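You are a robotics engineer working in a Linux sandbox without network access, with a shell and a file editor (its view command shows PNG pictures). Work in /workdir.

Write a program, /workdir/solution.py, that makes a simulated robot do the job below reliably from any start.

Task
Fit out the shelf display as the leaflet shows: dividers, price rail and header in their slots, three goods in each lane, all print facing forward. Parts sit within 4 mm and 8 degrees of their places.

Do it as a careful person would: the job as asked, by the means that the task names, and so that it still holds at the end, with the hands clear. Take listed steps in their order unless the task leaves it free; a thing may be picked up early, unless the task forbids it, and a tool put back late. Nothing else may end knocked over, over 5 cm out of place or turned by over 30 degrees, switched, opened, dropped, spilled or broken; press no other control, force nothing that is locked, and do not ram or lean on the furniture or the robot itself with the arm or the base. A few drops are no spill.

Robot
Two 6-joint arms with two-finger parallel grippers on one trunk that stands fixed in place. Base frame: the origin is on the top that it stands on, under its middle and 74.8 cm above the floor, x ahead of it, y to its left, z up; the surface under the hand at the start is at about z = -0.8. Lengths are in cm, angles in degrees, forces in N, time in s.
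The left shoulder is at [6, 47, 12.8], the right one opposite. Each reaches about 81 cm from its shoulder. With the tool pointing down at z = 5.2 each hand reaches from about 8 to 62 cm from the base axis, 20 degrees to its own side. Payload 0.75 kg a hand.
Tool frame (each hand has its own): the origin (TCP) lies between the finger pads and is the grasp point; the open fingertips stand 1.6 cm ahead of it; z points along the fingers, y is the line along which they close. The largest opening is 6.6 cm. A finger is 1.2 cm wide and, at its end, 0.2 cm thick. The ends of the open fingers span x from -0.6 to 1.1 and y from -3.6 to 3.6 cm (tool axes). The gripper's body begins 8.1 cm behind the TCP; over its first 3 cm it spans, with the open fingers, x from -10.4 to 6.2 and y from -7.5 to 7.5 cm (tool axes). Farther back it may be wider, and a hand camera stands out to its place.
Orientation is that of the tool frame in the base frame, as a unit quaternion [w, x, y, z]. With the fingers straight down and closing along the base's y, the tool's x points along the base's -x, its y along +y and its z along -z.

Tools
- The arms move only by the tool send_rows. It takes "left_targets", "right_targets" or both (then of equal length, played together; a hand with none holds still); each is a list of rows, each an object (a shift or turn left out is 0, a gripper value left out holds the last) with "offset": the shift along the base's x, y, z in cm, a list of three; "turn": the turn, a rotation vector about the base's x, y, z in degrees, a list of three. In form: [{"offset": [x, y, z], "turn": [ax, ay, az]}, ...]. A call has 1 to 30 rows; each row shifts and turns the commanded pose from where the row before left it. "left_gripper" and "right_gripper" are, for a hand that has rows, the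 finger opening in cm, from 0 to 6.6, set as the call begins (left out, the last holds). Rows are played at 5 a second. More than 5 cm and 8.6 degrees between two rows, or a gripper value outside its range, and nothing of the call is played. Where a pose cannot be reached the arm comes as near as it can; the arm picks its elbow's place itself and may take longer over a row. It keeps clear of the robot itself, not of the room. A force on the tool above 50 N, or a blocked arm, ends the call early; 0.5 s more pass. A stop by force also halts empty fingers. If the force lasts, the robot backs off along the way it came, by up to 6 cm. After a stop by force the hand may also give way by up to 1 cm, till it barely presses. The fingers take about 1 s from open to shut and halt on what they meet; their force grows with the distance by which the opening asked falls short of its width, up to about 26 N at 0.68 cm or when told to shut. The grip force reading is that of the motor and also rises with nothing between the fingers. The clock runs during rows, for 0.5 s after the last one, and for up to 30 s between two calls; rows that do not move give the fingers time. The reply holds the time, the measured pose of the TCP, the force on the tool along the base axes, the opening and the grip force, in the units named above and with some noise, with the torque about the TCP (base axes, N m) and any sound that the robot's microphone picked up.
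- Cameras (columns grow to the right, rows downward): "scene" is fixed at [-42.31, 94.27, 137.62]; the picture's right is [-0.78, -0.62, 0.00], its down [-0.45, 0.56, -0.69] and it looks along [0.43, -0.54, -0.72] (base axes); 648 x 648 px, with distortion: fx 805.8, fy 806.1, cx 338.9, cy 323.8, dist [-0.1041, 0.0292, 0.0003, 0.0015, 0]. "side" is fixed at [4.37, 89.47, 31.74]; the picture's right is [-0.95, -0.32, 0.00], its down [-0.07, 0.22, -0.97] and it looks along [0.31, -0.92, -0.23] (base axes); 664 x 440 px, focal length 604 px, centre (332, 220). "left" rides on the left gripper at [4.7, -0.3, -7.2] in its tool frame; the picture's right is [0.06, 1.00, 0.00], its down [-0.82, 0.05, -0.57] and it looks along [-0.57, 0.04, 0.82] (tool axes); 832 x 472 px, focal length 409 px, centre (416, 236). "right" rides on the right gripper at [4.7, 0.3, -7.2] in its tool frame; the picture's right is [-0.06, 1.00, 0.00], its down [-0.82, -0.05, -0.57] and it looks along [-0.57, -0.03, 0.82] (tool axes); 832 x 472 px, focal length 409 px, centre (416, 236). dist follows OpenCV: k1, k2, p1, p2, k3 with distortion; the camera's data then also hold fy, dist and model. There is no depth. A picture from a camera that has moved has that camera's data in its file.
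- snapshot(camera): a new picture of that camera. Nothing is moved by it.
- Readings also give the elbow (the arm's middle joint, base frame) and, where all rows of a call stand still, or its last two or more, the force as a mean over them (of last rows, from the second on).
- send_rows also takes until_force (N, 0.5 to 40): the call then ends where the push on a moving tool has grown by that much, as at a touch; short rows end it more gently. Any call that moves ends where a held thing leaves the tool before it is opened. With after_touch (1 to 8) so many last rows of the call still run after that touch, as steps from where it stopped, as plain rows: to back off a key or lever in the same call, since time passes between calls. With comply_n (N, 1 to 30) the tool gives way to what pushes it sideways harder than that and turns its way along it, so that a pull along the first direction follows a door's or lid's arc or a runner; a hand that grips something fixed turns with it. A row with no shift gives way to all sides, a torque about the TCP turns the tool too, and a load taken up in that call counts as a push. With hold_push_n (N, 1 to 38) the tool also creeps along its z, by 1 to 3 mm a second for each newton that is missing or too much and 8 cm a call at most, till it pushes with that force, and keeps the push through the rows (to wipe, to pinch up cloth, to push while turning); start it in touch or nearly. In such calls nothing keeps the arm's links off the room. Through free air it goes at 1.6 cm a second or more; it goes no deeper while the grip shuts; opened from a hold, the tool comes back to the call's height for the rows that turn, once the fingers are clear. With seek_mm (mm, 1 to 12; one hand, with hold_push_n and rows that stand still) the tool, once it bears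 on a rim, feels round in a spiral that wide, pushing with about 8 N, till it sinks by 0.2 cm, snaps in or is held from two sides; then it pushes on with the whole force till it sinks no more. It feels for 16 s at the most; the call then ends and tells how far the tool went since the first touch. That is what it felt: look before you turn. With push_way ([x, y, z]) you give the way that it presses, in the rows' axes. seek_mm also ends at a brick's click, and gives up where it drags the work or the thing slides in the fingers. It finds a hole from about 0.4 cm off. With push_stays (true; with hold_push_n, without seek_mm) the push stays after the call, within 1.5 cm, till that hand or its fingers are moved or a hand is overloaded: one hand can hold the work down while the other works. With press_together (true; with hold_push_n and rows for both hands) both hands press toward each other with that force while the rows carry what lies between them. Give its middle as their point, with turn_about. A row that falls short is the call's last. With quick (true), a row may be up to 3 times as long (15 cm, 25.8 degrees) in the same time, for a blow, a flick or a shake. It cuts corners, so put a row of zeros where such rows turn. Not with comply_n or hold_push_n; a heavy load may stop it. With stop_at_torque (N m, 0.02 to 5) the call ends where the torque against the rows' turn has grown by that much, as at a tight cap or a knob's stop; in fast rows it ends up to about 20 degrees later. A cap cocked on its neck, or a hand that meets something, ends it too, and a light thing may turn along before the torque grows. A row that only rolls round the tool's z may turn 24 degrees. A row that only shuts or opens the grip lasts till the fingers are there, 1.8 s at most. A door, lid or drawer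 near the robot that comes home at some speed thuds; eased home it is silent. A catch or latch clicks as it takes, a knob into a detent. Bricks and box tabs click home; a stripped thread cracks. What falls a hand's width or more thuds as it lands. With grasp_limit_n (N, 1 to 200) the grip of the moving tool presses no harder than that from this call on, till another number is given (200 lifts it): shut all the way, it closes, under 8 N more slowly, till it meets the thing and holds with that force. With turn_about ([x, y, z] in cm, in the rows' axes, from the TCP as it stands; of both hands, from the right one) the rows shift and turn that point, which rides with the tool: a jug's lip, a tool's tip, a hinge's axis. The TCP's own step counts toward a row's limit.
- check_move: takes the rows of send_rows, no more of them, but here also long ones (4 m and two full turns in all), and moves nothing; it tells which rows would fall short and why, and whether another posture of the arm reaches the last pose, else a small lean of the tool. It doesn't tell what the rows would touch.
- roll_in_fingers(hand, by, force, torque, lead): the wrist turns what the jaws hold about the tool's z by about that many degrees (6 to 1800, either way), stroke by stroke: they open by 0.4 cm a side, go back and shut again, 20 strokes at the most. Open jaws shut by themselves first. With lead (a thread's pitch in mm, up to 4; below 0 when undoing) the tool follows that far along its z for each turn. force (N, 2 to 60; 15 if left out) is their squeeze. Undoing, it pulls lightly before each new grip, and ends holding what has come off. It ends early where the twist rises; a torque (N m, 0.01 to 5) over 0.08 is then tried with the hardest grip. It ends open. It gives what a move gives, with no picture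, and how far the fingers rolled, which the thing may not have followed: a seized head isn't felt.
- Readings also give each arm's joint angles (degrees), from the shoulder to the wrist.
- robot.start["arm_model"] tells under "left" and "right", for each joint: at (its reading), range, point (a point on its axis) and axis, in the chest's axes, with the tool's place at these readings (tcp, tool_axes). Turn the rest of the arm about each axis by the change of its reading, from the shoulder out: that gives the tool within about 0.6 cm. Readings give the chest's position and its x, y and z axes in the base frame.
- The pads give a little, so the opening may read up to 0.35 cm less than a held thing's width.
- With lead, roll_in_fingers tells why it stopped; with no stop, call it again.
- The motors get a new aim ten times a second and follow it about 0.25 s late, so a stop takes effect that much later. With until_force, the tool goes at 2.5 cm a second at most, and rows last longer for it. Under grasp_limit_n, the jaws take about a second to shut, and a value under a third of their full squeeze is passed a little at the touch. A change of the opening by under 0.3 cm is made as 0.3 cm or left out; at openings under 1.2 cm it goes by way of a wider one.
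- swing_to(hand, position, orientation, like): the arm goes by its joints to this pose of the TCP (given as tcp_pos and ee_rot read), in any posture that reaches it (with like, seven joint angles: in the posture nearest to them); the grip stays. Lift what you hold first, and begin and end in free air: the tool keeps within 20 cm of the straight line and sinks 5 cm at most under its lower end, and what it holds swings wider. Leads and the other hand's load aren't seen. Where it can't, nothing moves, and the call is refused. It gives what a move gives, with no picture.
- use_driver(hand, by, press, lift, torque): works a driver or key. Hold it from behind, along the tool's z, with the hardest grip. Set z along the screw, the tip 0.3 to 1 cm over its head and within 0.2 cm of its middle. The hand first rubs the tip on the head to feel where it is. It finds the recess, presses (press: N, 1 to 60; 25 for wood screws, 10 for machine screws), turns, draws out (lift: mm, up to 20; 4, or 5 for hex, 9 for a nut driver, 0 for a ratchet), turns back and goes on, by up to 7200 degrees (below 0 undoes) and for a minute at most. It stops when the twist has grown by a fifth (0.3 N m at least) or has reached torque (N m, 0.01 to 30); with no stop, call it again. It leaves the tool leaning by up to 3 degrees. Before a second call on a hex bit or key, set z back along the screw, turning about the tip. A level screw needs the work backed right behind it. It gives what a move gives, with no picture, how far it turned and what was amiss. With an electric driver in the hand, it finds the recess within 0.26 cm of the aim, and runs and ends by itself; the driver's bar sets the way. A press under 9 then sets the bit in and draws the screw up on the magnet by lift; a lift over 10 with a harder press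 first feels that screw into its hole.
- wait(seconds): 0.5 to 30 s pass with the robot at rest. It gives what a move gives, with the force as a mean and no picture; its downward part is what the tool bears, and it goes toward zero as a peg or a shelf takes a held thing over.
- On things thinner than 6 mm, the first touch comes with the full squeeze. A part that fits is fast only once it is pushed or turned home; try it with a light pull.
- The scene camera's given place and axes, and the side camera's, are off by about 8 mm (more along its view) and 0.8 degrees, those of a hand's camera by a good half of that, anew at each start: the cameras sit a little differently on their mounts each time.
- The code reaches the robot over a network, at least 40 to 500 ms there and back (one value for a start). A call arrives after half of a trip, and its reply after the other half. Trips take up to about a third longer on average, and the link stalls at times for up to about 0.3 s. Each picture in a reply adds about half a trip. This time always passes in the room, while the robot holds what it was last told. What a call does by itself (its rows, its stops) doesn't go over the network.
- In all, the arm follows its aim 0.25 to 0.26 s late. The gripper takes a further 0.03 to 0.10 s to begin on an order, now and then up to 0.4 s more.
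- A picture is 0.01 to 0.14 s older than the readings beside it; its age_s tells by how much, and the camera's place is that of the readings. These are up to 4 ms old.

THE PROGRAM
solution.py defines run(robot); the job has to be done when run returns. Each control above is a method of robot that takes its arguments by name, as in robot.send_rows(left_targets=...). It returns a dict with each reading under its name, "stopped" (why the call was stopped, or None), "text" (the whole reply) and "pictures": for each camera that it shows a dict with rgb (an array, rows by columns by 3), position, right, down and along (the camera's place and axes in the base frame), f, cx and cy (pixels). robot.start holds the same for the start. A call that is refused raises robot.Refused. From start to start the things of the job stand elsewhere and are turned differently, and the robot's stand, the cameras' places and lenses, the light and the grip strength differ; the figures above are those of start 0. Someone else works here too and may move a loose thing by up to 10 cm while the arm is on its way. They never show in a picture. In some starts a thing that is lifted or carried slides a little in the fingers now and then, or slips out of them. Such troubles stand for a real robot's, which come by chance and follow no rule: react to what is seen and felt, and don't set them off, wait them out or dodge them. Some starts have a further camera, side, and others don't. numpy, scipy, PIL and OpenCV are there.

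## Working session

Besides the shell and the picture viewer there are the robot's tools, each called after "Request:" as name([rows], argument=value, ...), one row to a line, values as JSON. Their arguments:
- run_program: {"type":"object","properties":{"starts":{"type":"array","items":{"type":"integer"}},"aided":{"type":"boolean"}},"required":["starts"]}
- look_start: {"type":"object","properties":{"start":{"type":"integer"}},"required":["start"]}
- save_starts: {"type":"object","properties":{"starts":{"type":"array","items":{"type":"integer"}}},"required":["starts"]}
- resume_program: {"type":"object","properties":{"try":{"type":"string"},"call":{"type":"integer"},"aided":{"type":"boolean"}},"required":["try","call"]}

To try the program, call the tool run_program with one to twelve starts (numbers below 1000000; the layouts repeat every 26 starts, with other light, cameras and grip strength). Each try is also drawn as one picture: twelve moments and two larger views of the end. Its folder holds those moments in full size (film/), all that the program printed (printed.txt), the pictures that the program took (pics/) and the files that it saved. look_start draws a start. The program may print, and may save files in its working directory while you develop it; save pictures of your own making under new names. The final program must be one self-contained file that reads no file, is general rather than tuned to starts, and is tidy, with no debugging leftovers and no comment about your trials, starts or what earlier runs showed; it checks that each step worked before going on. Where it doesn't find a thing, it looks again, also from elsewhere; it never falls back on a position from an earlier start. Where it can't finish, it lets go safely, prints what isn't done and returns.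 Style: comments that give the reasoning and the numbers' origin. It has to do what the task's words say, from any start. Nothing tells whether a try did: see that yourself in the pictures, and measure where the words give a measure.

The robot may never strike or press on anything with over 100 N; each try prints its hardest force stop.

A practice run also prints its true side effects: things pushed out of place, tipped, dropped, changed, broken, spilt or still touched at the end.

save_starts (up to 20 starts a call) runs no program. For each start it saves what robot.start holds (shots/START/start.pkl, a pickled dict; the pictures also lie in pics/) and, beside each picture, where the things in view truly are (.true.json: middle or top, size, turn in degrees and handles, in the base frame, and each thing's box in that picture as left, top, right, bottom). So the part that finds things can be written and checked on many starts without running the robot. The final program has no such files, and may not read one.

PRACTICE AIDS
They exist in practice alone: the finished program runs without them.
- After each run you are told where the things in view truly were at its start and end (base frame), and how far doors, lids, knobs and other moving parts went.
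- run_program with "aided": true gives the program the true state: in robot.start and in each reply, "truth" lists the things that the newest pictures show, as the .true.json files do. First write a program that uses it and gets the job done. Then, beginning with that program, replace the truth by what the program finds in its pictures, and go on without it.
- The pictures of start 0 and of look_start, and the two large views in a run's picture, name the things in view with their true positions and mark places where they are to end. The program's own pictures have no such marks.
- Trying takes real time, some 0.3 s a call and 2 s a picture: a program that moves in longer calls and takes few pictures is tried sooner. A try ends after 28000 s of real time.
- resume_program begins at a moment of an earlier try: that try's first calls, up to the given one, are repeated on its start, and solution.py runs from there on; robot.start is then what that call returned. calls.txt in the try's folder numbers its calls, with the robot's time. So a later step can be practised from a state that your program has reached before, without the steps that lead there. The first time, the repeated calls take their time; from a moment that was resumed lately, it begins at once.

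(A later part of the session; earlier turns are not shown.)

```bash
cd /workdir/dev; cat src/a_geom.py src/b_solid.py src/d_view.py
```

```text
"""Fit out the shelf display: four dividers, the price rail, nine goods and the header, in the leaflet's order.

The slots leave half a millimetre of play, while the arms' readings are off by millimetres and
degrees. So the program first calibrates both arms against the slots of the display's base, and
then finds every part by fitting its shape to the hand cameras' pictures.

From there on it works in rounds of looking and acting. A round measures the part that the next
step needs and takes it one stage on: it is picked up, changes grips, or is put in its place while
the other hand watches how it sits in the fingers. A step counts as done only when its part has
been measured in place after the hand has left it. Whatever goes amiss raises a Setback, and the
next round sets out from what is then seen and felt.

The file runs from the general to the particular: geometry, the arms, pictures, calibration,
the parts, the room, routes, finding, grips, handling, and last the job itself.
"""

import copy
import heapq
import itertools
from collections import Counter, namedtuple
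from contextlib import suppress
from functools import cached_property

import cv2
import numpy as np
from scipy import ndimage
from scipy.optimize import least_squares
from scipy.spatial.transform import Rotation

# ---------------------------------------------------------------------------
# Poses are 4 x 4 matrices in cm, angles are in degrees. The helpers also take
# stacks of them, so that thousands of candidates can be weighed at once.
# ---------------------------------------------------------------------------

X, Y, Z = 0, 1, 2
norm = np.linalg.norm


def shift(x=0.0, y=0.0, z=0.0):
    offset = np.stack(np.broadcast_arrays(x, y, z), -1)
    pose = np.tile(np.eye(4), offset.shape[:-1] + (1, 1))
    pose[..., :3, 3] = offset
    return pose


def turn(axis, degrees):
    angle = np.radians(degrees)
    pose = np.tile(np.eye(4), np.shape(angle) + (1, 1))
    i, j = (axis + 1) % 3, (axis + 2) % 3
    pose[..., i, i] = pose[..., j, j] = np.cos(angle)
    pose[..., j, i] = np.sin(angle)
    pose[..., i, j] = -np.sin(angle)
    return pose


def motion(six):
    """The pose for a shift followed by a rotation vector."""
    pose = shift(*six[..., :3].T)
    pose[..., :3, :3] = Rotation.from_rotvec(six[..., 3:], degrees=True).as_matrix()
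    return pose


def difference(first, second):
    """The shift and rotation vector that take `first` to `second`, in the axes of `first`."""
    step = inverse(first) @ second
    return np.concatenate([origin(step), Rotation.from_matrix(step[..., :3, :3]).as_rotvec(degrees=True)], -1)


def inverse(pose):
    return np.linalg.inv(pose)


def place(pose, points):
    """Points given in the frame of `pose`, in the outer frame."""
    return np.asarray(points) @ np.swapaxes(pose[..., :3, :3], -1, -2) + pose[..., None, :3, 3]


def origin(pose):
    return pose[..., :3, 3]


def apart(first, second):
    return norm(origin(second) - origin(first), axis=-1)


def heading(pose):
    return np.degrees(np.arctan2(pose[..., 1, 0] - pose[..., 0, 1], pose[..., 0, 0] + pose[..., 1, 1]))


def lean(pose):
    return np.degrees(np.arccos(np.clip(pose[..., 2, 2], -1, 1)))


def rotation_between(first, second):
    change = second[..., :3, :3] @ np.swapaxes(first[..., :3, :3], -1, -2)
    return Rotation.from_matrix(change).as_rotvec(degrees=True)


def wrap(degrees, period=360.0):
    return (degrees + period / 2) % period - period / 2


def unit(vectors):
    return vectors / np.maximum(norm(vectors, axis=-1, keepdims=True), 1e-9)


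def grid(*axes):
    """Every combination of the given values, one flat array an axis."""
    return [a.ravel() for a in np.meshgrid(*axes, indexing="ij")]


def blend(first, second, shares):
    """Poses at these shares of the straight way from `first` to `second`."""
    share = np.asarray(shares)[:, None]
    poses = shift(*(origin(first) + share * (origin(second) - origin(first))).T)
    turned = Rotation.from_rotvec(share * rotation_between(first, second), degrees=True)
    poses[:, :3, :3] = turned.as_matrix() @ first[:3, :3]
    return poses


def stride(first, second):
    """The size of a step in cm, a turn counted as a row's limits weigh it (5 cm to 8.6 degrees)."""
    return np.maximum(apart(first, second), norm(rotation_between(first, second), axis=-1) * 5 / 8.6)


# Link lengths as they follow from the joint points in robot.start["arm_model"]. The upper
# arm is L-shaped: 30 cm up, then 5.96 cm forward to the elbow.
UPPER_ARM, ELBOW_STEP, FOREARM, HAND = 30.0, 5.955, 30.0, 19.97
UPPER_SPAN, UPPER_SLANT = np.hypot(UPPER_ARM, ELBOW_STEP), np.degrees(np.arctan2(ELBOW_STEP, UPPER_ARM))
JOINT_AXES = (Z, Y, Y, Z, Y, Z)


def link_poses(seats, joints):
    """Poses of the upper arm, the forearm and the tool, given each joint's seat on the link before it."""
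    pose, links = np.eye(4), []
    for seat, axis, angle in zip(seats, JOINT_AXES, np.moveaxis(joints, -1, 0)):
        pose = pose @ seat @ turn(axis, angle)
        links.append(pose)
    return links[1], links[2], pose @ shift(z=HAND)


def drawn_joints(shoulder, tool):
    """The elbow-up joint angles for a tool pose of the arm as drawn; NaN where it is out of reach."""
    wrist = origin(tool) - HAND * tool[..., :3, 2] - shoulder
    span = norm(wrist, axis=-1)
    waist = np.degrees(np.arctan2(wrist[..., 1], wrist[..., 0]))
    pitch = np.degrees(np.arccos(wrist[..., 2] / span))
    with np.errstate(invalid="ignore"):
        above = np.degrees(np.arccos((UPPER_SPAN**2 + span**2 - FOREARM**2) / (2 * UPPER_SPAN * span)))
        below = np.degrees(np.arccos((FOREARM**2 + span**2 - UPPER_SPAN**2) / (2 * FOREARM * span)))
    upper = pitch - above - UPPER_SLANT
    rest = turn(Y, -pitch - below) @ turn(Z, -waist) @ tool
    roll = np.degrees(np.arctan2(rest[..., 1, 2], rest[..., 0, 2]))
    spin = np.degrees(np.arctan2(rest[..., 2, 1], -rest[..., 2, 0]))
    return np.stack([waist, upper, pitch + below - upper, roll, lean(rest), spin], -1)


# ---------------------------------------------------------------------------
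# Room for moving and seeing: whatever stands still is a set of rounded blocks,
# whatever moves is a set of balls.
# ---------------------------------------------------------------------------

FAR = 3.0  # clearances beyond this are not told apart


class Solid:
    """A block with the given half sizes whose upright edges are rounded by `radius`."""

    def __init__(self, pose, half, radius=0.0):
        self.pose, self.centre, self.axes = pose, origin(pose), pose[:3, :3]
        self.half, self.radius = np.asarray(half, float), radius
        self.extent = np.abs(self.axes) @ self.half

    @classmethod
    def spanning(cls, pose, xs, ys, zs, radius=0.0):
        low, high = np.array([xs, ys, zs], float).T
        return cls(pose @ shift(*(low + high) / 2), (high - low) / 2, radius)

    def moved(self, pose):
        return Solid(pose @ self.pose, self.half, self.radius)

    def grown(self, margin):
        return Solid(self.pose, self.half + margin, self.radius)

    def balls(self):
        """Overlapping balls, as rows of x, y, z and radius, that about fill the block."""
        thick = self.half.min()
        inner = self.half - thick
        counts = np.round(2 * inner / max(1.3 * thick, 2.0)).astype(int) + 1
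        centres = np.stack(grid(*(np.linspace(-a, a, n) * (n > 1) for a, n in zip(inner, counts))), -1)
        # They are somewhat thicker than the block, so as to cover most of its edges too.
        return np.c_[place(self.pose, centres), np.full(len(centres), 1.15 * thick + 0.25)]

    def distance(self, points):
        over = np.abs((points - self.centre) @ self.axes) - self.half
        a, b, high = over[..., 0] + self.radius, over[..., 1] + self.radius, over[..., 2]
        flat = np.hypot(np.maximum(a, 0), np.maximum(b, 0)) + np.minimum(np.maximum(a, b), 0) - self.radius
        return np.hypot(np.maximum(flat, 0), np.maximum(high, 0)) + np.minimum(np.maximum(flat, high), 0)

    def hides(self, eye, points):
        """Whether the lines of sight from `eye` to `points` pass through the block."""
        start = (eye - self.centre) @ self.axes
        way = (points - eye) @ self.axes + 1e-9
        first, second = (-self.half - start) / way, (self.half - start) / way
        enter, leave = np.minimum(first, second).max(-1), np.maximum(first, second).min(-1)
        enter, leave = np.maximum(enter, 0), np.minimum(leave, 1)
        hidden = enter < leave
        if self.radius:
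            middle = eye + (points - eye) * ((enter + leave) / 2)[..., None]
            hidden &= self.distance(middle) < 0.1
        return hidden


def room_among(solids, centres, radii):
    """The least gap between the solids and each of the sets of balls in `centres`."""
    points = centres.reshape(-1, 3)
    radius = np.broadcast_to(radii, centres.shape[:-1]).ravel()
    columns, reach = points.T.copy(), radius + FAR
    gaps = np.full(len(points), FAR)
    for solid in solids:
        near = np.flatnonzero(np.abs(columns[Y] - solid.centre[Y]) < solid.extent[Y] + reach)
        for axis in (Z, X):
            near = near[np.abs(columns[axis, near] - solid.centre[axis]) < solid.extent[axis] + reach[near]]
        if len(near):
            gaps[near] = np.minimum(gaps[near], solid.distance(points[near]) - radius[near])
    return gaps.reshape(centres.shape[:-1]).min(-1)


def in_sight(solids, eye, points):
    free = np.ones(np.broadcast_shapes(eye.shape, points.shape)[:-1], bool)
    ends = np.vstack([eye.reshape(-1, 3), points])
    low, high = ends.min(0), ends.max(0)
    for solid in solids:
        if (solid.centre + solid.extent > low).all() and (solid.centre - solid.extent < high).all():
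            free &= ~solid.hides(eye, points)
    return free


# ---------------------------------------------------------------------------
# Pictures. All measuring is done with the two hand cameras: at the display, a
# pixel of the fixed scene camera spans 2 mm.
# ---------------------------------------------------------------------------

# Corners of a finger's outline as its own camera sees it, in tool axes with y counted from
# the pad: outer knee, outer tip, the two ends of the pad's front edge, inner knee.
# They were triangulated from pictures at several openings.
FINGER_OUTLINE = np.array([[1.914, 2.497, -3.7], [0.851, 0.166, 1.6], [1.08, 0.0, 1.58],
                           [-0.131, -0.011, 1.561], [-2.007, 0.508, -3.7]])

# Tints as hue, its spread and the least saturation. They hold once the colour cast is taken
# out, for which the grey fingers serve; the table then stays under a saturation of 0.25.
BLUE, GREEN, ORANGE, YELLOW, RED = (208, 28, 0.36), (132, 36, 0.3), (22, 14, 0.42), (49, 11, 0.42), (0, 24, 0.36)
WHITE = ()


class Lens:
    """A hand camera's pinhole model, and the part of its picture that the fingers leave free."""

    def __init__(self, picture):
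        self.focal = np.array([picture["f"], picture.get("fy", picture["f"])])
        # The given centre counts from a pixel's corner, array indices from its middle.
        self.centre = np.array([picture["cx"], picture["cy"]]) - 0.5
        self.size = np.array(picture["rgb"].shape[1::-1])
        self.matrix = np.array([[self.focal[0], 0, self.centre[0]], [0, self.focal[1], self.centre[1]], [0, 0, 1]])
        self.balance = np.ones(3, np.float32)

    def project(self, camera, points):
        local = (points - origin(camera)[..., None, :]) @ camera[..., :3, :3]
        return local[..., :2] / np.maximum(local[..., 2:], 0.05) * self.focal + self.centre

    def rays(self, pixels):
        return unit(np.c_[(pixels - self.centre) / self.focal, np.ones(len(pixels))])

    def free_area(self, mount, gap):
        free = np.zeros(self.size[::-1], np.uint8)
        free[3:-3, 3:-3] = 1
        blade = np.vstack([FINGER_OUTLINE, [[-2.3, 0.5, -5], [-2, 2.7, -5]]])
        knee = np.array(list(itertools.product([-2.3, 2.6], [0.3, 2.7], [-4, -6])))
        for side, part in itertools.product((1, -1), (blade, knee)):
            corners = self.project(mount, (part + [0, gap / 2, 0]) * [1, side, 1])
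            hull = cv2.convexHull(corners.round().astype(np.int32))
            cv2.fillConvexPoly(free, hull, 0)
            cv2.polylines(free, [hull], True, 0, 11)
        return free.astype(bool)

    def within(self, area, pixels):
        column, row = np.moveaxis(np.clip(pixels + 0.5, 0, self.size - 1).astype(int), -1, 0)
        return area[row, column]


class View:
    """One picture of a hand camera; `in_front` are the solids of the other arm at that moment."""

    def __init__(self, arm, picture, gap, in_front):
        self.arm, self.lens, self.gap, self.in_front = arm, arm.lens, gap, in_front
        self.rgb = np.ascontiguousarray(picture["rgb"])
        if "dist" in picture:
            self.rgb = cv2.undistort(self.rgb, self.lens.matrix, np.asarray(picture["dist"], float))
        self.joints = drawn_joints(arm.shoulder, picture_pose(picture) @ inverse(arm.given_mount))
        self.reckon_pose()

    def reckon_pose(self):
        self.pose = self.arm.tool_at(self.joints) @ self.arm.mount

    @cached_property
    def area(self):
        return self.lens.free_area(self.arm.mount, self.gap)

    def project(self, points):
        return self.lens.project(self.pose, points)

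    def sees(self, points, solids=()):
        seen = self.lens.within(self.area, self.project(points))
        seen[seen] = in_sight([*solids, *self.in_front], origin(self.pose), points[seen])
        return seen

    def colours(self, pixels):
        flat = pixels.reshape(-1, 2)
        # cv2.remap wants a 2-D map with fewer than 2^15 columns.
        padded = np.resize(flat, (len(flat) // 1024 + 1, 1024, 2)).astype(np.float32)
        found = cv2.remap(self.rgb, padded, None, cv2.INTER_LINEAR, borderMode=cv2.BORDER_REPLICATE)
        return found.reshape(-1, 3)[:len(flat)].reshape(*pixels.shape[:-1], 3) * self.lens.balance

    def finger_colour(self):
        x, side, z = grid([0.2, 0.5, 0.8], [-1, 1], [0.8, 1.0, 1.2])
        return self.colours(self.lens.project(self.arm.mount, np.c_[x, side * self.gap / 2, z])).mean(0)

    def tinted(self, tint):
        """For each pixel of the picture at half size, how much it has the tint."""
        small = cv2.resize(self.rgb, None, fx=0.5, fy=0.5, interpolation=cv2.INTER_AREA)
        like = likeness(small * self.lens.balance, tint)
        if tint == WHITE:  # of a white panel only the lit top stands out, as a narrow bright line
            light = small.min(2)
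            around = cv2.morphologyEx(light, cv2.MORPH_OPEN, np.ones((8, 8))) + 1.0
            like *= np.clip((light / around - 1.08) / 0.17, 0, 1)
        return like

    def cross_sections(self, camera, points, tangents, steps):
        """Colours at these steps, in pixels, across the projected edges; also the edges' pixels and normals.

        Seen in the picture, an edge's inner side is on the right of its tangent; it comes first.
        """
        pixels = self.lens.project(camera, points)
        along = unit(self.lens.project(camera, points + 0.01 * tangents) - pixels)
        normals = np.stack([along[:, 1], -along[:, 0]], -1)
        lines = pixels[:, None] + steps[:, None] * normals[:, None]
        strips = lines + np.array([-1, 0, 1])[:, None, None, None] * along[:, None]
        return self.colours(strips).mean(0), pixels, normals


def picture_pose(picture):
    pose = shift(*picture["position"])
    axes = np.array([picture["right"], picture["down"], picture["along"]]).T
    pose[:3, :3] = Rotation.from_matrix(axes).as_matrix()
    return pose


def along_edge(start, end, count, inset=0.1):
    """Points along an edge, clear of its corners, each with the edge's direction."""
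    start, end = np.asarray(start, float), np.asarray(end, float)
    share = np.linspace(inset, 1 - inset, count)[:, None]
    return np.hstack([start + share * (end - start), np.tile(unit(end - start), (count, 1))])


def slope(profiles):
    """The change a pixel along profiles that are sampled every half pixel."""
    return 2 * ndimage.gaussian_filter1d(profiles, 1.3, axis=1, order=1, mode="nearest")


def likeness(rgb, tint):
    """How much colours have the tint, from 0 to 1. The limits are soft, and near black the hue is only grain."""
    hue, saturation, value = np.moveaxis(cv2.cvtColor(rgb.astype(np.float32), cv2.COLOR_RGB2HSV), -1, 0)
    if tint == WHITE:
        return np.clip((0.36 - saturation) / 0.16, 0, 1)
    middle, spread, least = tint
    shares = (saturation - least) / 0.14 + 0.5, (spread - np.abs(wrap(hue - middle))) / 6 + 0.5, value / 15 - 1
    return np.clip(shares, 0, 1).prod(0)
```

```bash
cd /workdir/dev; cat src/e_calib.py src/g_scene.py src/h_move.py
```

```text
# ---------------------------------------------------------------------------
# Calibration. The joint readings are off by degrees and the cameras' mounts by
# millimetres, while a slot leaves half a millimetre of play. The slots of the
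# display's base make a target from which all of these errors are found, together
# with the base's own place and size.
# ---------------------------------------------------------------------------

# The display's frame lies in the middle of the base's top, x to the back, y to the left.
# Sizes are those of the kit at scale 1, measured from rectified pictures; the whole kit
# is larger or smaller by one common factor, which the calibration finds.
LANE = 6.6
DIVIDER_LINES = (-1.5 * LANE, -0.5 * LANE, 0.5 * LANE, 1.5 * LANE)
RAIL_LINE, HEADER_LINE, BACK_BAR_HEIGHT = -8.096, 8.5, 2.0
BASE_HALF, BASE_THICKNESS = (9.4, 12.2), 1.6
# Each slot: its middle and its half sizes in x and y.
SLOTS = np.array([(x, y, 0, 1.048, 0.192) for y in DIVIDER_LINES for x in (-5, 5)]
                 + [(RAIL_LINE, y, 0, 0.204, 1.059) for y in (-LANE, LANE)]
                 + [(HEADER_LINE, y, BACK_BAR_HEIGHT, 0.177, 1.044) for y in (-LANE, LANE)])

# How far the seats of an arm's joints and camera are likely to be off, in cm and degrees.
FLAW_SIZES = np.repeat([(0.25, 0.45), *[(0.06, 0.15)] * 5, (0.5, 0.5)], 3, axis=1)
FLAW_SIZES[range(6), JOINT_AXES] = 1.2, 0.7, 0.7, 4, 3, 4


def slot_edges():
    rows = []
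    for x, y, z, a, b in SLOTS:
        corners = [(x + a, y + b, z), (x + a, y - b, z), (x - a, y - b, z), (x - a, y + b, z)]
        for start, end in zip(corners, corners[1:] + corners[:1]):
            is_long = norm(np.subtract(end, start)) > 1
            rows.append(along_edge(start, end, 6) if is_long else along_edge(start, end, 2, 0.45))
    return np.hsplit(np.vstack(rows), 2)


def finger_edges(gap):
    rows = []
    for first, count, inset in ((0, 8, 0.15), (2, 5, 0.25), (3, 8, 0.1)):
        start, end = FINGER_OUTLINE[first:first + 2] + [0, gap / 2, 0]
        rows += [along_edge(end, start, count, inset), along_edge(start * [1, -1, 1], end * [1, -1, 1], count, inset)]
    return np.hsplit(np.vstack(rows), 2)


class Edges:
    """Model points together with where, within `reach` pixels, a view shows a step from dark to light."""

    def __init__(self, view, camera, points, tangents, reach):
        steps = np.arange(-reach - 2.5, reach + 2.6, 0.5)
        profiles, pixels, normals = view.cross_sections(camera, points, tangents, steps)
        rise = slope(profiles.mean(-1))
        best = (rise * (1 - 0.4 * (steps / reach) ** 2))[:, 5:-5].argmax(1) + 5  # of two like edges, the nearer one
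        before, peak, after = (rise[np.arange(len(best)), best + k] for k in (-1, 0, 1))
        between = 0.5 * (before - after) / np.minimum(before + after - 2 * peak, -1e-9)
        found = (peak > 4) & (np.abs(between) < 1)  # grain alone gives up to 4 grey levels a pixel
        pixels += (steps[best] + 0.5 * between)[:, None] * normals
        self.view, self.sought = view, len(points)
        self.points, self.pixels, self.normals = points[found], pixels[found], normals[found]

    def misfit(self, camera):
        """Distances in pixels, with `camera` given in the frame of the model points."""
        return ((self.view.lens.project(camera, self.points) - self.pixels) * self.normals).sum(1)


def fit_camera(view, camera, points, tangents, reaches, usable, spread):
    """Move `camera` until the model's dark shapes lie on those in the picture."""
    for reach in reaches:
        seen = view.lens.within(usable, view.lens.project(camera, points))
        edges = Edges(view, camera, points[seen], tangents[seen], reach)
        fit = least_squares(lambda six: np.r_[edges.misfit(camera @ motion(six)), six / spread],
                            np.zeros(6), loss="soft_l1", f_scale=reach / 6)
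        camera = camera @ motion(fit.x)
    return camera, edges


def slot_blobs(view):
    """Dark marks of a slot's size: their pixels, their places on the table, and which run along x."""
    grey = cv2.GaussianBlur(view.rgb.astype(np.float32).mean(2), (0, 0), 0.8)
    ground = cv2.morphologyEx(grey, cv2.MORPH_CLOSE, np.ones((15, 15)))
    dark = (grey < 0.75 * ground) & view.lens.free_area(view.arm.mount, view.gap)
    labels, _ = ndimage.label(dark, np.ones((3, 3)))
    camera, blobs = view.pose, []
    for number, box in enumerate(ndimage.find_objects(labels), 1):
        pixels = np.argwhere(labels[box] == number)[:, ::-1] + [box[1].start, box[0].start]
        if not 15 < len(pixels) < 900:
            continue
        # A slot is 2.1 by 0.4 cm. The base's top is taken to be at z = 1, which the wide limits make up for.
        rays = view.lens.rays(pixels) @ camera[:3, :3].T
        spots = (origin(camera) - rays * (origin(camera)[Z] - 1.0) / rays[:, 2:])[:, :2]
        spread, axes = np.linalg.eigh(np.cov(spots.T))
        width, length = np.sqrt(12 * np.abs(spread))
        if 1.4 < length < 3.2 and 0.15 < width < 0.8:
            blobs.append((pixels.mean(0), complex(*spots.mean(0)), abs(axes[0, 1]) > 0.707))
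    return [np.array(column) for column in zip(*blobs)]


def sight_base(view):
    """The camera's pose in the display's frame at scale 1 and the slots' edges, or None."""
    blobs = slot_blobs(view)
    if not blobs:
        return None
    pixels, spots, lengthwise = blobs
    # Any two marks, taken as two of the ten slots in the base's top, tell where the other slots have to be.
    model = SLOTS[:10, 0] + 1j * SLOTS[:10, 1]
    alike = lengthwise[:, None] == (SLOTS[:10, 3] > 1)
    best, best_gaps = 5.5, None
    for (i, k), (j, m) in itertools.combinations(np.argwhere(alike), 2):
        if i == j or k == m:
            continue
        factor = (spots[i] - spots[j]) / (model[k] - model[m])
        if 0.75 < abs(factor) < 1.3 and abs(np.angle(factor)) < 0.7:
            gaps = np.abs(spots[:, None] - spots[i] - factor * (model - model[k])) + 9 * ~alike
            score = np.maximum(0, 1 - (gaps.min(0) / 1.2) ** 2).sum()
            if score > best:
                best, best_gaps = score, gaps
    if best_gaps is None:
        return None
    matched = np.flatnonzero(best_gaps.min(0) < 1.2)
    # Six divider slots alone would fit as well one lane over.
    if len(matched) < 7:
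        return None
    _, rotation, offset = cv2.solvePnP(SLOTS[matched, :3], pixels[best_gaps.argmin(0)[matched]],
                                       view.lens.matrix, None)
    camera = inverse(motion(np.r_[offset.ravel(), np.degrees(rotation.ravel())]))
    usable = view.lens.free_area(view.arm.mount, view.gap)
    camera, edges = fit_camera(view, camera, *slot_edges(), (4, 2.5, 2), usable, 10.0)
    # A slot has 16 edge points, and a right fit leaves them under half a pixel off.
    if len(edges.points) < 70 or np.median(np.abs(edges.misfit(camera))) > 0.45:
        return None
    return camera, edges


def sight_fingers(views):
    """The camera's pose in the tool's frame and its fingers' edges, or None.

    In the mean of several pictures everything but the fingers is blurred away.
    """
    view = copy.copy(views[0])
    view.rgb = np.mean([each.rgb for each in views], 0).astype(np.uint8)
    usable = np.zeros(view.rgb.shape[:2], bool)
    usable[8:-8, 8:-8] = True
    mount, edges = fit_camera(view, view.arm.given_mount, *finger_edges(view.gap), (60, 40, 25, 12, 5, 2.5), usable,
                              np.array([1, 1, 1, 0.1, 0.1, 0.1]))
    if len(edges.points) <= 0.8 * edges.sought or np.quantile(np.abs(edges.misfit(mount)), 0.8) > 1:
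        return None
    return mount, edges


def condensed(camera, edges):
    """A sighting as joints, camera pose, and 6 x 7 weights that give the edges' misfit for a step from that pose."""
    misfit = edges.misfit(camera)
    slopes = np.array([edges.misfit(camera @ motion(step)) - misfit for step in 1e-3 * np.eye(6)]).T / 1e-3
    # Edges are good to half a pixel; stray ones count for little.
    weights = np.c_[slopes, misfit] / (0.5 + 2 * misfit**2)[:, None]
    return edges.view.joints, camera, np.linalg.qr(weights, mode="r")[:6]


def sighting_misfit(seen, weights, expected):
    return (np.einsum("...ab,...b->...a", weights[..., :6], difference(seen, expected)) + weights[..., 6]).ravel()


class Calibration:
    def __init__(self, arms):
        self.views, self.slots = {arm: [] for arm in arms}, {arm: [] for arm in arms}
        self.fingers = {}
        self.base = None  # x, y, z, heading and scale of the display

    def add(self, view):
        self.views[view.arm].append(view)
        sighting = sight_base(view)
        if sighting is not None:
            self.slots[view.arm].append(condensed(*sighting))
            if self.base is None:
                pose = view.pose @ inverse(sighting[0])
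                self.base = np.r_[origin(pose), heading(pose), 1.0]

    def misfit(self, values):
        """Take the base and the arms to be as `values` says, and tell how badly that fits."""
        self.base = values[:5]
        parts = [[(values[4] - 1) / 0.08], values[5:]]
        for arm, flaws in zip(self.slots, values[5:].reshape(-1, 7, 6)):
            arm.assume(flaws * FLAW_SIZES)
            if self.slots[arm]:
                joints, seen, weights = map(np.array, zip(*self.slots[arm]))
                cameras = inverse(shift(*values[:3]) @ turn(Z, values[3])) @ arm.tool_at(joints) @ arm.mount
                cameras[:, :3, 3] /= values[4]
                parts.append(sighting_misfit(seen, weights, cameras))
            if arm in self.fingers:
                parts.append(sighting_misfit(*self.fingers[arm][1:], arm.mount))
        return np.concatenate(parts)

    def solve(self):
        """Bring the arms' models up to date; gives the display's pose and scale."""
        for arm, views in self.views.items():
            if views and (sighting := sight_fingers(views)):
                self.fingers[arm] = condensed(*sighting)
        values = np.r_[self.base, np.ravel([arm.flaws / FLAW_SIZES for arm in self.slots])]
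        for loss in ("linear", "cauchy"):  # the second pass discounts a sighting that disagrees with the rest
            values = least_squares(self.misfit, values, x_scale="jac", loss=loss, f_scale=4, ftol=1e-4, max_nfev=60).x
        self.misfit(values)
        for view in itertools.chain(*self.views.values()):
            view.reckon_pose()
        for arm in self.fingers:
            grey = np.median([unit(view.finger_colour()) for view in self.views[arm]], 0)
            arm.lens.balance *= grey.mean() / grey
        return shift(*self.base[:3]) @ turn(Z, self.base[3]), self.base[4]


# ---------------------------------------------------------------------------
# What is known of the room. The bench's frame is the display's, let down onto the table.
# ---------------------------------------------------------------------------

# Where to search, as x and y ranges on the bench: goods stand to the right and in front, racks to the left.
GOODS_ZONE, RACK_ZONE, TABLE = ((-37, 34), (-56, 17)), ((-14, 20), (17, 43)), ((-40, 36), (-59, 60))
LEAFLET_LEAN = 28.0  # that of its stand


class Scene:
    def __init__(self, arms):
        self.arms, self.things, self.lost = arms, [], []
        self.display, self.scale = shift(34, -3, 1.2), 1.0  # only where to look first: between the arms
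        base = np.eye(4)
        # The trunk and the arms' feet. Like the room's sizes, theirs were measured in pictures and rounded outward.
        self.robot = [Solid.spanning(base, (-5.5, 5.5), (-5.5, 5.5), (0, 12), 5.0),
                      Solid.spanning(base, (-30, 3), (-6, 6), (12, 90), 2.0)]
        for arm in arms:
            foot = shift(*arm.shoulder[:2])
            self.robot += [Solid.spanning(foot, (-20, 9.5), (-9.5, 9.5), (0, 10), 9.0),
                           Solid.spanning(foot, (-21, 10.5), (-10.5, 10.5), (-1, 1.2))]
        # Until the display is found, the arms stay above and inside of anything the bench may hold.
        self.bounds = [Solid.spanning(base, (27, 70), (-40, 45), (-5, 21.5)),
                       Solid.spanning(base, (-10, 70), (-38, 38), (-5, 15.5)),
                       Solid.spanning(base, (51, 90), (-45, 30), (-5, 29)),
                       Solid.spanning(base, (62, 90), (-90, 90), (-5, 90)),
                       Solid.spanning(base, (-40, 20), (-70, -53), (31, 90))]
        self.unexplored, self.fittings, self.goods_layer = [], [], []

    @property
    def bench(self):
        return self.display @ shift(z=-BASE_THICKNESS * self.scale)

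    def furnish(self):
        """Lay out the room around the display; the base is screwed to the middle of the table."""
        display, bench, scale = self.display, self.bench, self.scale
        deep, wide = np.multiply(BASE_HALF, scale)
        self.bounds = [Solid.spanning(bench, *TABLE, (-5, 0)),
                       Solid.spanning(bench, (36, 60), (-90, 90), (0, 90)),        # back wall
                       Solid.spanning(bench, (-60, 60), (-90, -59), (0, 90)),      # right wall
                       Solid.spanning(bench, (-90, -18), (-70, -52), (31, 90)),    # the sign on it
                       Solid.spanning(bench, (-20, 60), (60, 99), (0, 40))]        # someone else's work, to the left
        self.goods_layer = [Solid.spanning(bench, *GOODS_ZONE, (0, BOTTLE.height * scale))]
        # Until they are found, the arms keep out of wherever the goods, the racks, the header and the leaflet may be.
        self.unexplored = [*self.goods_layer,
                           Solid.spanning(bench, (-16, 16), (15, 42), (0, 8)),
                           Solid.spanning(bench, (9, 15), (16, 42), (0, 21 * scale)),
                           Solid.spanning(bench @ shift(11.5) @ turn(Y, LEAFLET_LEAN), (0, 12), (-31, 28), (0, 33))]
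        # The base and its back bar: a hair lower than they are, so as not to hide the foot of what stands on them.
        bar = np.multiply([(7.8, 9.4), (-9, 9), (0, BACK_BAR_HEIGHT - 0.1)], scale)
        self.fittings = [Solid.spanning(display, (-deep, deep), (-wide, wide), (-2, -0.1)),
                         Solid.spanning(display, *bar)]

    def other(self, arm):
        return self.arms[1 - self.arms.index(arm)]

    def holder(self, thing):
        return next((arm for arm in self.arms if arm.load is thing), None)

    def lose(self, thing):
        """Note that the thing has to be searched for. If it has fallen, it may have struck others around.

        The dividers are left out: they sit deep between the goods, and at worst lean as far as their slots allow.
        """
        self.things.remove(thing)
        self.lost.append(thing)
        for other in self.things:
            near = norm((origin(other.pose) - origin(thing.pose))[:2]) < 12  # about a good's length
            other.suspect |= near and other.kind is not DIVIDER

    def parts(self, *left_out):
        return [solid for thing in self.things if thing not in left_out for solid in thing.solids()]

    def screens(self, *left_out):
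        """What can be in the way of a look, the arms apart."""
        return self.robot + self.fittings + self.parts(*left_out)

    def obstacles(self, *left_out):
        return self.bounds + self.unexplored + self.screens(*left_out)

    def around(self, arm):
        """All that the arm has to keep clear of."""
        return self.obstacles(arm.load) + self.other(arm).solids()


# ---------------------------------------------------------------------------
# Getting about: routes that keep clear of everything, and places to look from.
# ---------------------------------------------------------------------------

MARGIN = 1.6  # a moving arm strays about a centimetre from its path
SWAY = np.array([0.8, 0.8, 0.6, 0.5, 0.5, 0.45])  # about how many cm the hand moves for a degree of each joint
PARKED = {"left": np.array([-10, 5, 65, 0, 100, 0.0]), "right": np.array([15, 7, 65, 0, 100, 0.0])}  # high, to the side


def travel(first, second):
    return norm((second - first) * SWAY, axis=-1)


class Mover:
    def __init__(self, scene):
        self.scene, self.random = scene, np.random.default_rng(0)

    def waypoints(self, arm, ends, count):
        """Postures between and above the two ends."""
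        tools = arm.tool_at(ends)
        share = self.random.uniform(-0.1, 1.1, (count, 1)).clip(0, 1)
        stray = self.random.normal(size=(count, 6)) * self.random.uniform(0, 1, (count, 1))
        rise = self.random.uniform(0, 24, count)
        poses = turn(Z, 70 * stray[:, 3]) @ tools[(share[:, 0] > self.random.uniform(size=count)).astype(int)]
        poses[:, :3, 3] = origin(tools[0]) + share * (origin(tools[1]) - origin(tools[0])) + stray[:, :3] * [10, 10, 0]
        raised = shift(z=np.array([3, 6, 10, 14, 18]))[:, None] @ tools
        backed = tools @ shift(z=-np.array([4, 8, 13]))[:, None]
        nearby = shift(*self.random.normal(0, 6, (3, count // 3, 2))) @ tools
        poses = np.concatenate([*raised, *backed, *nearby, shift(z=rise) @ poses])
        mixed = ends[0] + share * (ends[1] - ends[0]) + 20 * stray - np.outer(rise, [0, 1, 0, 0, 0, 0])
        return np.vstack([arm.joints_for(poses), mixed[::2]])

    def route(self, arm, goal, solids):
        """Postures that lead to `goal`, or None: A* over random waypoints, each leg checked when it comes up."""
        ends = np.array([arm.joints, goal])
        load = arm.load_balls
        tight = arm.rooms(ends, solids, arm.gap, load)
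        upward = arm.tool_at(ends)[:, 2, :3]

        def allowed(joints, tipping, closer):
            # Near an end that is itself in a tight spot, less than the margin has to do.
            gone = np.sqrt(np.cumsum(((joints[:, None] - ends) * SWAY)**2, -1))[..., [1, 2, 5, 5]]
            granted = tight - closer * np.array([3, 1, 1, 1]) + gone * [0.02, 0.04, 0.07, 0.07]
            needed = np.minimum(MARGIN, granted.min(1))
            fine = (arm.rooms(joints, solids, arm.gap, load) > needed).all(-1)
            if load is not None:  # tipping a load more than need be would twist it in the fingers
                tipped = norm(arm.tool_at(joints)[:, None, 2, :3] - upward, axis=-1).sum(1)
                fine &= tipped < norm(upward[0] - upward[1]) + tipping
            return fine

        # First the straight way, then more waypoints and more leeway.
        for count, *leeway in ((0, 0.5, 0.2), (80, 0.5, 0.2), (200, 0.6, 0.2), (120, 1.5, 0.2), (300, 4, 0.5)):
            nodes = self.waypoints(arm, ends, count)
            nodes = nodes[joint_room(nodes) > 2]
            nodes = np.vstack([ends, nodes[allowed(nodes, *leeway)]]) if len(nodes) else ends
            lengths = travel(nodes[:, None], nodes)
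            queue, reached = [(0.0, 0.0, 0, 0)], {}
            for _ in range(60 + 5 * count):
                while queue and queue[0][2] in reached:
                    heapq.heappop(queue)
                if not queue:
                    break
                _, cost, node, before = heapq.heappop(queue)
                leg = np.linspace(nodes[before], nodes[node], int(lengths[before, node] / 1.5) + 2)
                if not allowed(leg, *leeway).all():
                    continue
                reached[node] = [*reached.get(before, []), nodes[node]]
                if node == 1:
                    return reached[node][1:]
                for other in set(range(len(nodes))) - set(reached):
                    further = cost + lengths[node, other] + 4  # a halt counts as 4 cm of way
                    heapq.heappush(queue, (further + 1.3 * lengths[other, 1] + 4 * (other != 1), further, other, node))
        return None

    def go(self, arm, goal):
        """Take the arm to a posture, over the goods if it can: one of them may have been moved unseen."""
        scene, other = self.scene, self.scene.other(arm)

        def hindrances():
            # The robot stops an arm short of itself by its own reckoning; after a stop, give it a wider berth.
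            berth = 0 if arm.aim_known else self.random.uniform(0, 3)
            return scene.around(arm) + [solid.grown(berth) for solid in scene.robot + other.solids() if berth]

        above = arm.room(np.array([arm.joints, goal]), scene.goods_layer, arm.gap, arm.load_balls).min() > 0.8
        route = self.route(arm, goal, hindrances() + scene.goods_layer * int(above))
        if route is None and other.load is None and travel(goal, PARKED[arm.side]) > 0:
            self.park(other)
        route = route or self.route(arm, goal, scene.around(arm))
        if route is None:
            raise Setback(f"the {arm.side} arm finds no free way")
        for joints in route:
            arm.sweep(joints, 3.0 if arm.load is None else 2.2)

    def park(self, arm):
        if travel(arm.joints, PARKED[arm.side]) > 3:
            self.go(arm, PARKED[arm.side])

    def make_room(self, arm, tools):
        """Send the other arm away if it is near where this one is going to work."""
        other = self.scene.other(arm)
        if other.load is None and arm.room(arm.joints_for(tools), other.solids(), WIDEST, arm.load_balls).min() < FAR:
            self.park(other)

    def viewpoint(self, arm, points, distance, elevation=(35, 85), azimuth=(0, 360), earlier=(), subject=None,
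                  keep_off=(), haste=1.0):
        """The posture from which the camera best sees `points`, or None.

        The ranges say from where to look; directions other than those of the `earlier`
        views are preferred, and so is a short way there, the more the greater the `haste`.
        """
        count, centre = 4000, points.mean(0)
        # The last three ranges roll the camera and aim it a little aside, so that the points may clear the fingers.
        spread = [self.random.uniform(*limits, count)
                  for limits in (azimuth, elevation, distance, (0, 360), (-20, 0), (-12, 12))]
        cameras = (shift(*centre) @ turn(Z, spread[0]) @ turn(Y, -90 - spread[1]) @ shift(z=-spread[2])
                   @ turn(Z, spread[3]) @ turn(X, spread[4]) @ turn(Y, spread[5]))
        joints = arm.joints_for(cameras @ inverse(arm.mount), passes=0)
        usable = np.flatnonzero(joint_room(joints) > 3)[:600]
        cameras, joints = cameras[usable], joints[usable]
        area = cv2.erode(arm.lens.free_area(arm.mount, arm.gap).astype(np.uint8), np.ones((31, 31))) > 0
        seen = arm.lens.within(area, arm.lens.project(cameras, points))
        seen &= in_sight(self.scene.screens(subject) + self.scene.other(arm).solids(), origin(cameras)[:, None], points)
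        fresh = np.full(len(joints), 0.9)
        for view in earlier:
            fresh = np.minimum(fresh, norm(unit(origin(cameras) - centre) - unit(origin(view.pose) - centre), axis=-1))
        score = 2 * seen.mean(1) + fresh - haste * travel(arm.joints, joints) / 250
        if subject is not None and subject.kind in PANELS:  # edge-on, a sheet shows neither its ends nor its tabs
            score += 1.5 * np.minimum(np.abs(unit(origin(cameras) - centre) @ subject.pose[:3, X]), 0.45)
        order = [k for k in np.argsort(-score) if seen[k].mean() > 0.25]
        solids = [*self.scene.around(arm), *self.scene.goods_layer, *keep_off]
        for first in range(0, len(order), 40):
            some = joints[order[first:first + 40]]
            free = arm.room(some, solids, arm.gap) > MARGIN + 0.6
            if free.any():
                return some[free.argmax()]
        return None

    def snap(self, arm):
        picture = arm.link.robot.snapshot(camera=arm.side)["pictures"][arm.side]
        return View(arm, picture, arm.gap, self.scene.other(arm).solids())

    def look(self, arm, points, distance, **wishes):
        """Go where the points can be seen and take a picture; a list of that one view, or of none."""
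        if arm.gap < WIDEST - 0.4:
            arm.grip(WIDEST)
        for _ in range(2):
            joints = self.viewpoint(arm, points, distance, **wishes)
            if joints is not None:
                with suppress(Setback):
                    self.go(arm, joints)
                    return [self.snap(arm)]
        return []
```

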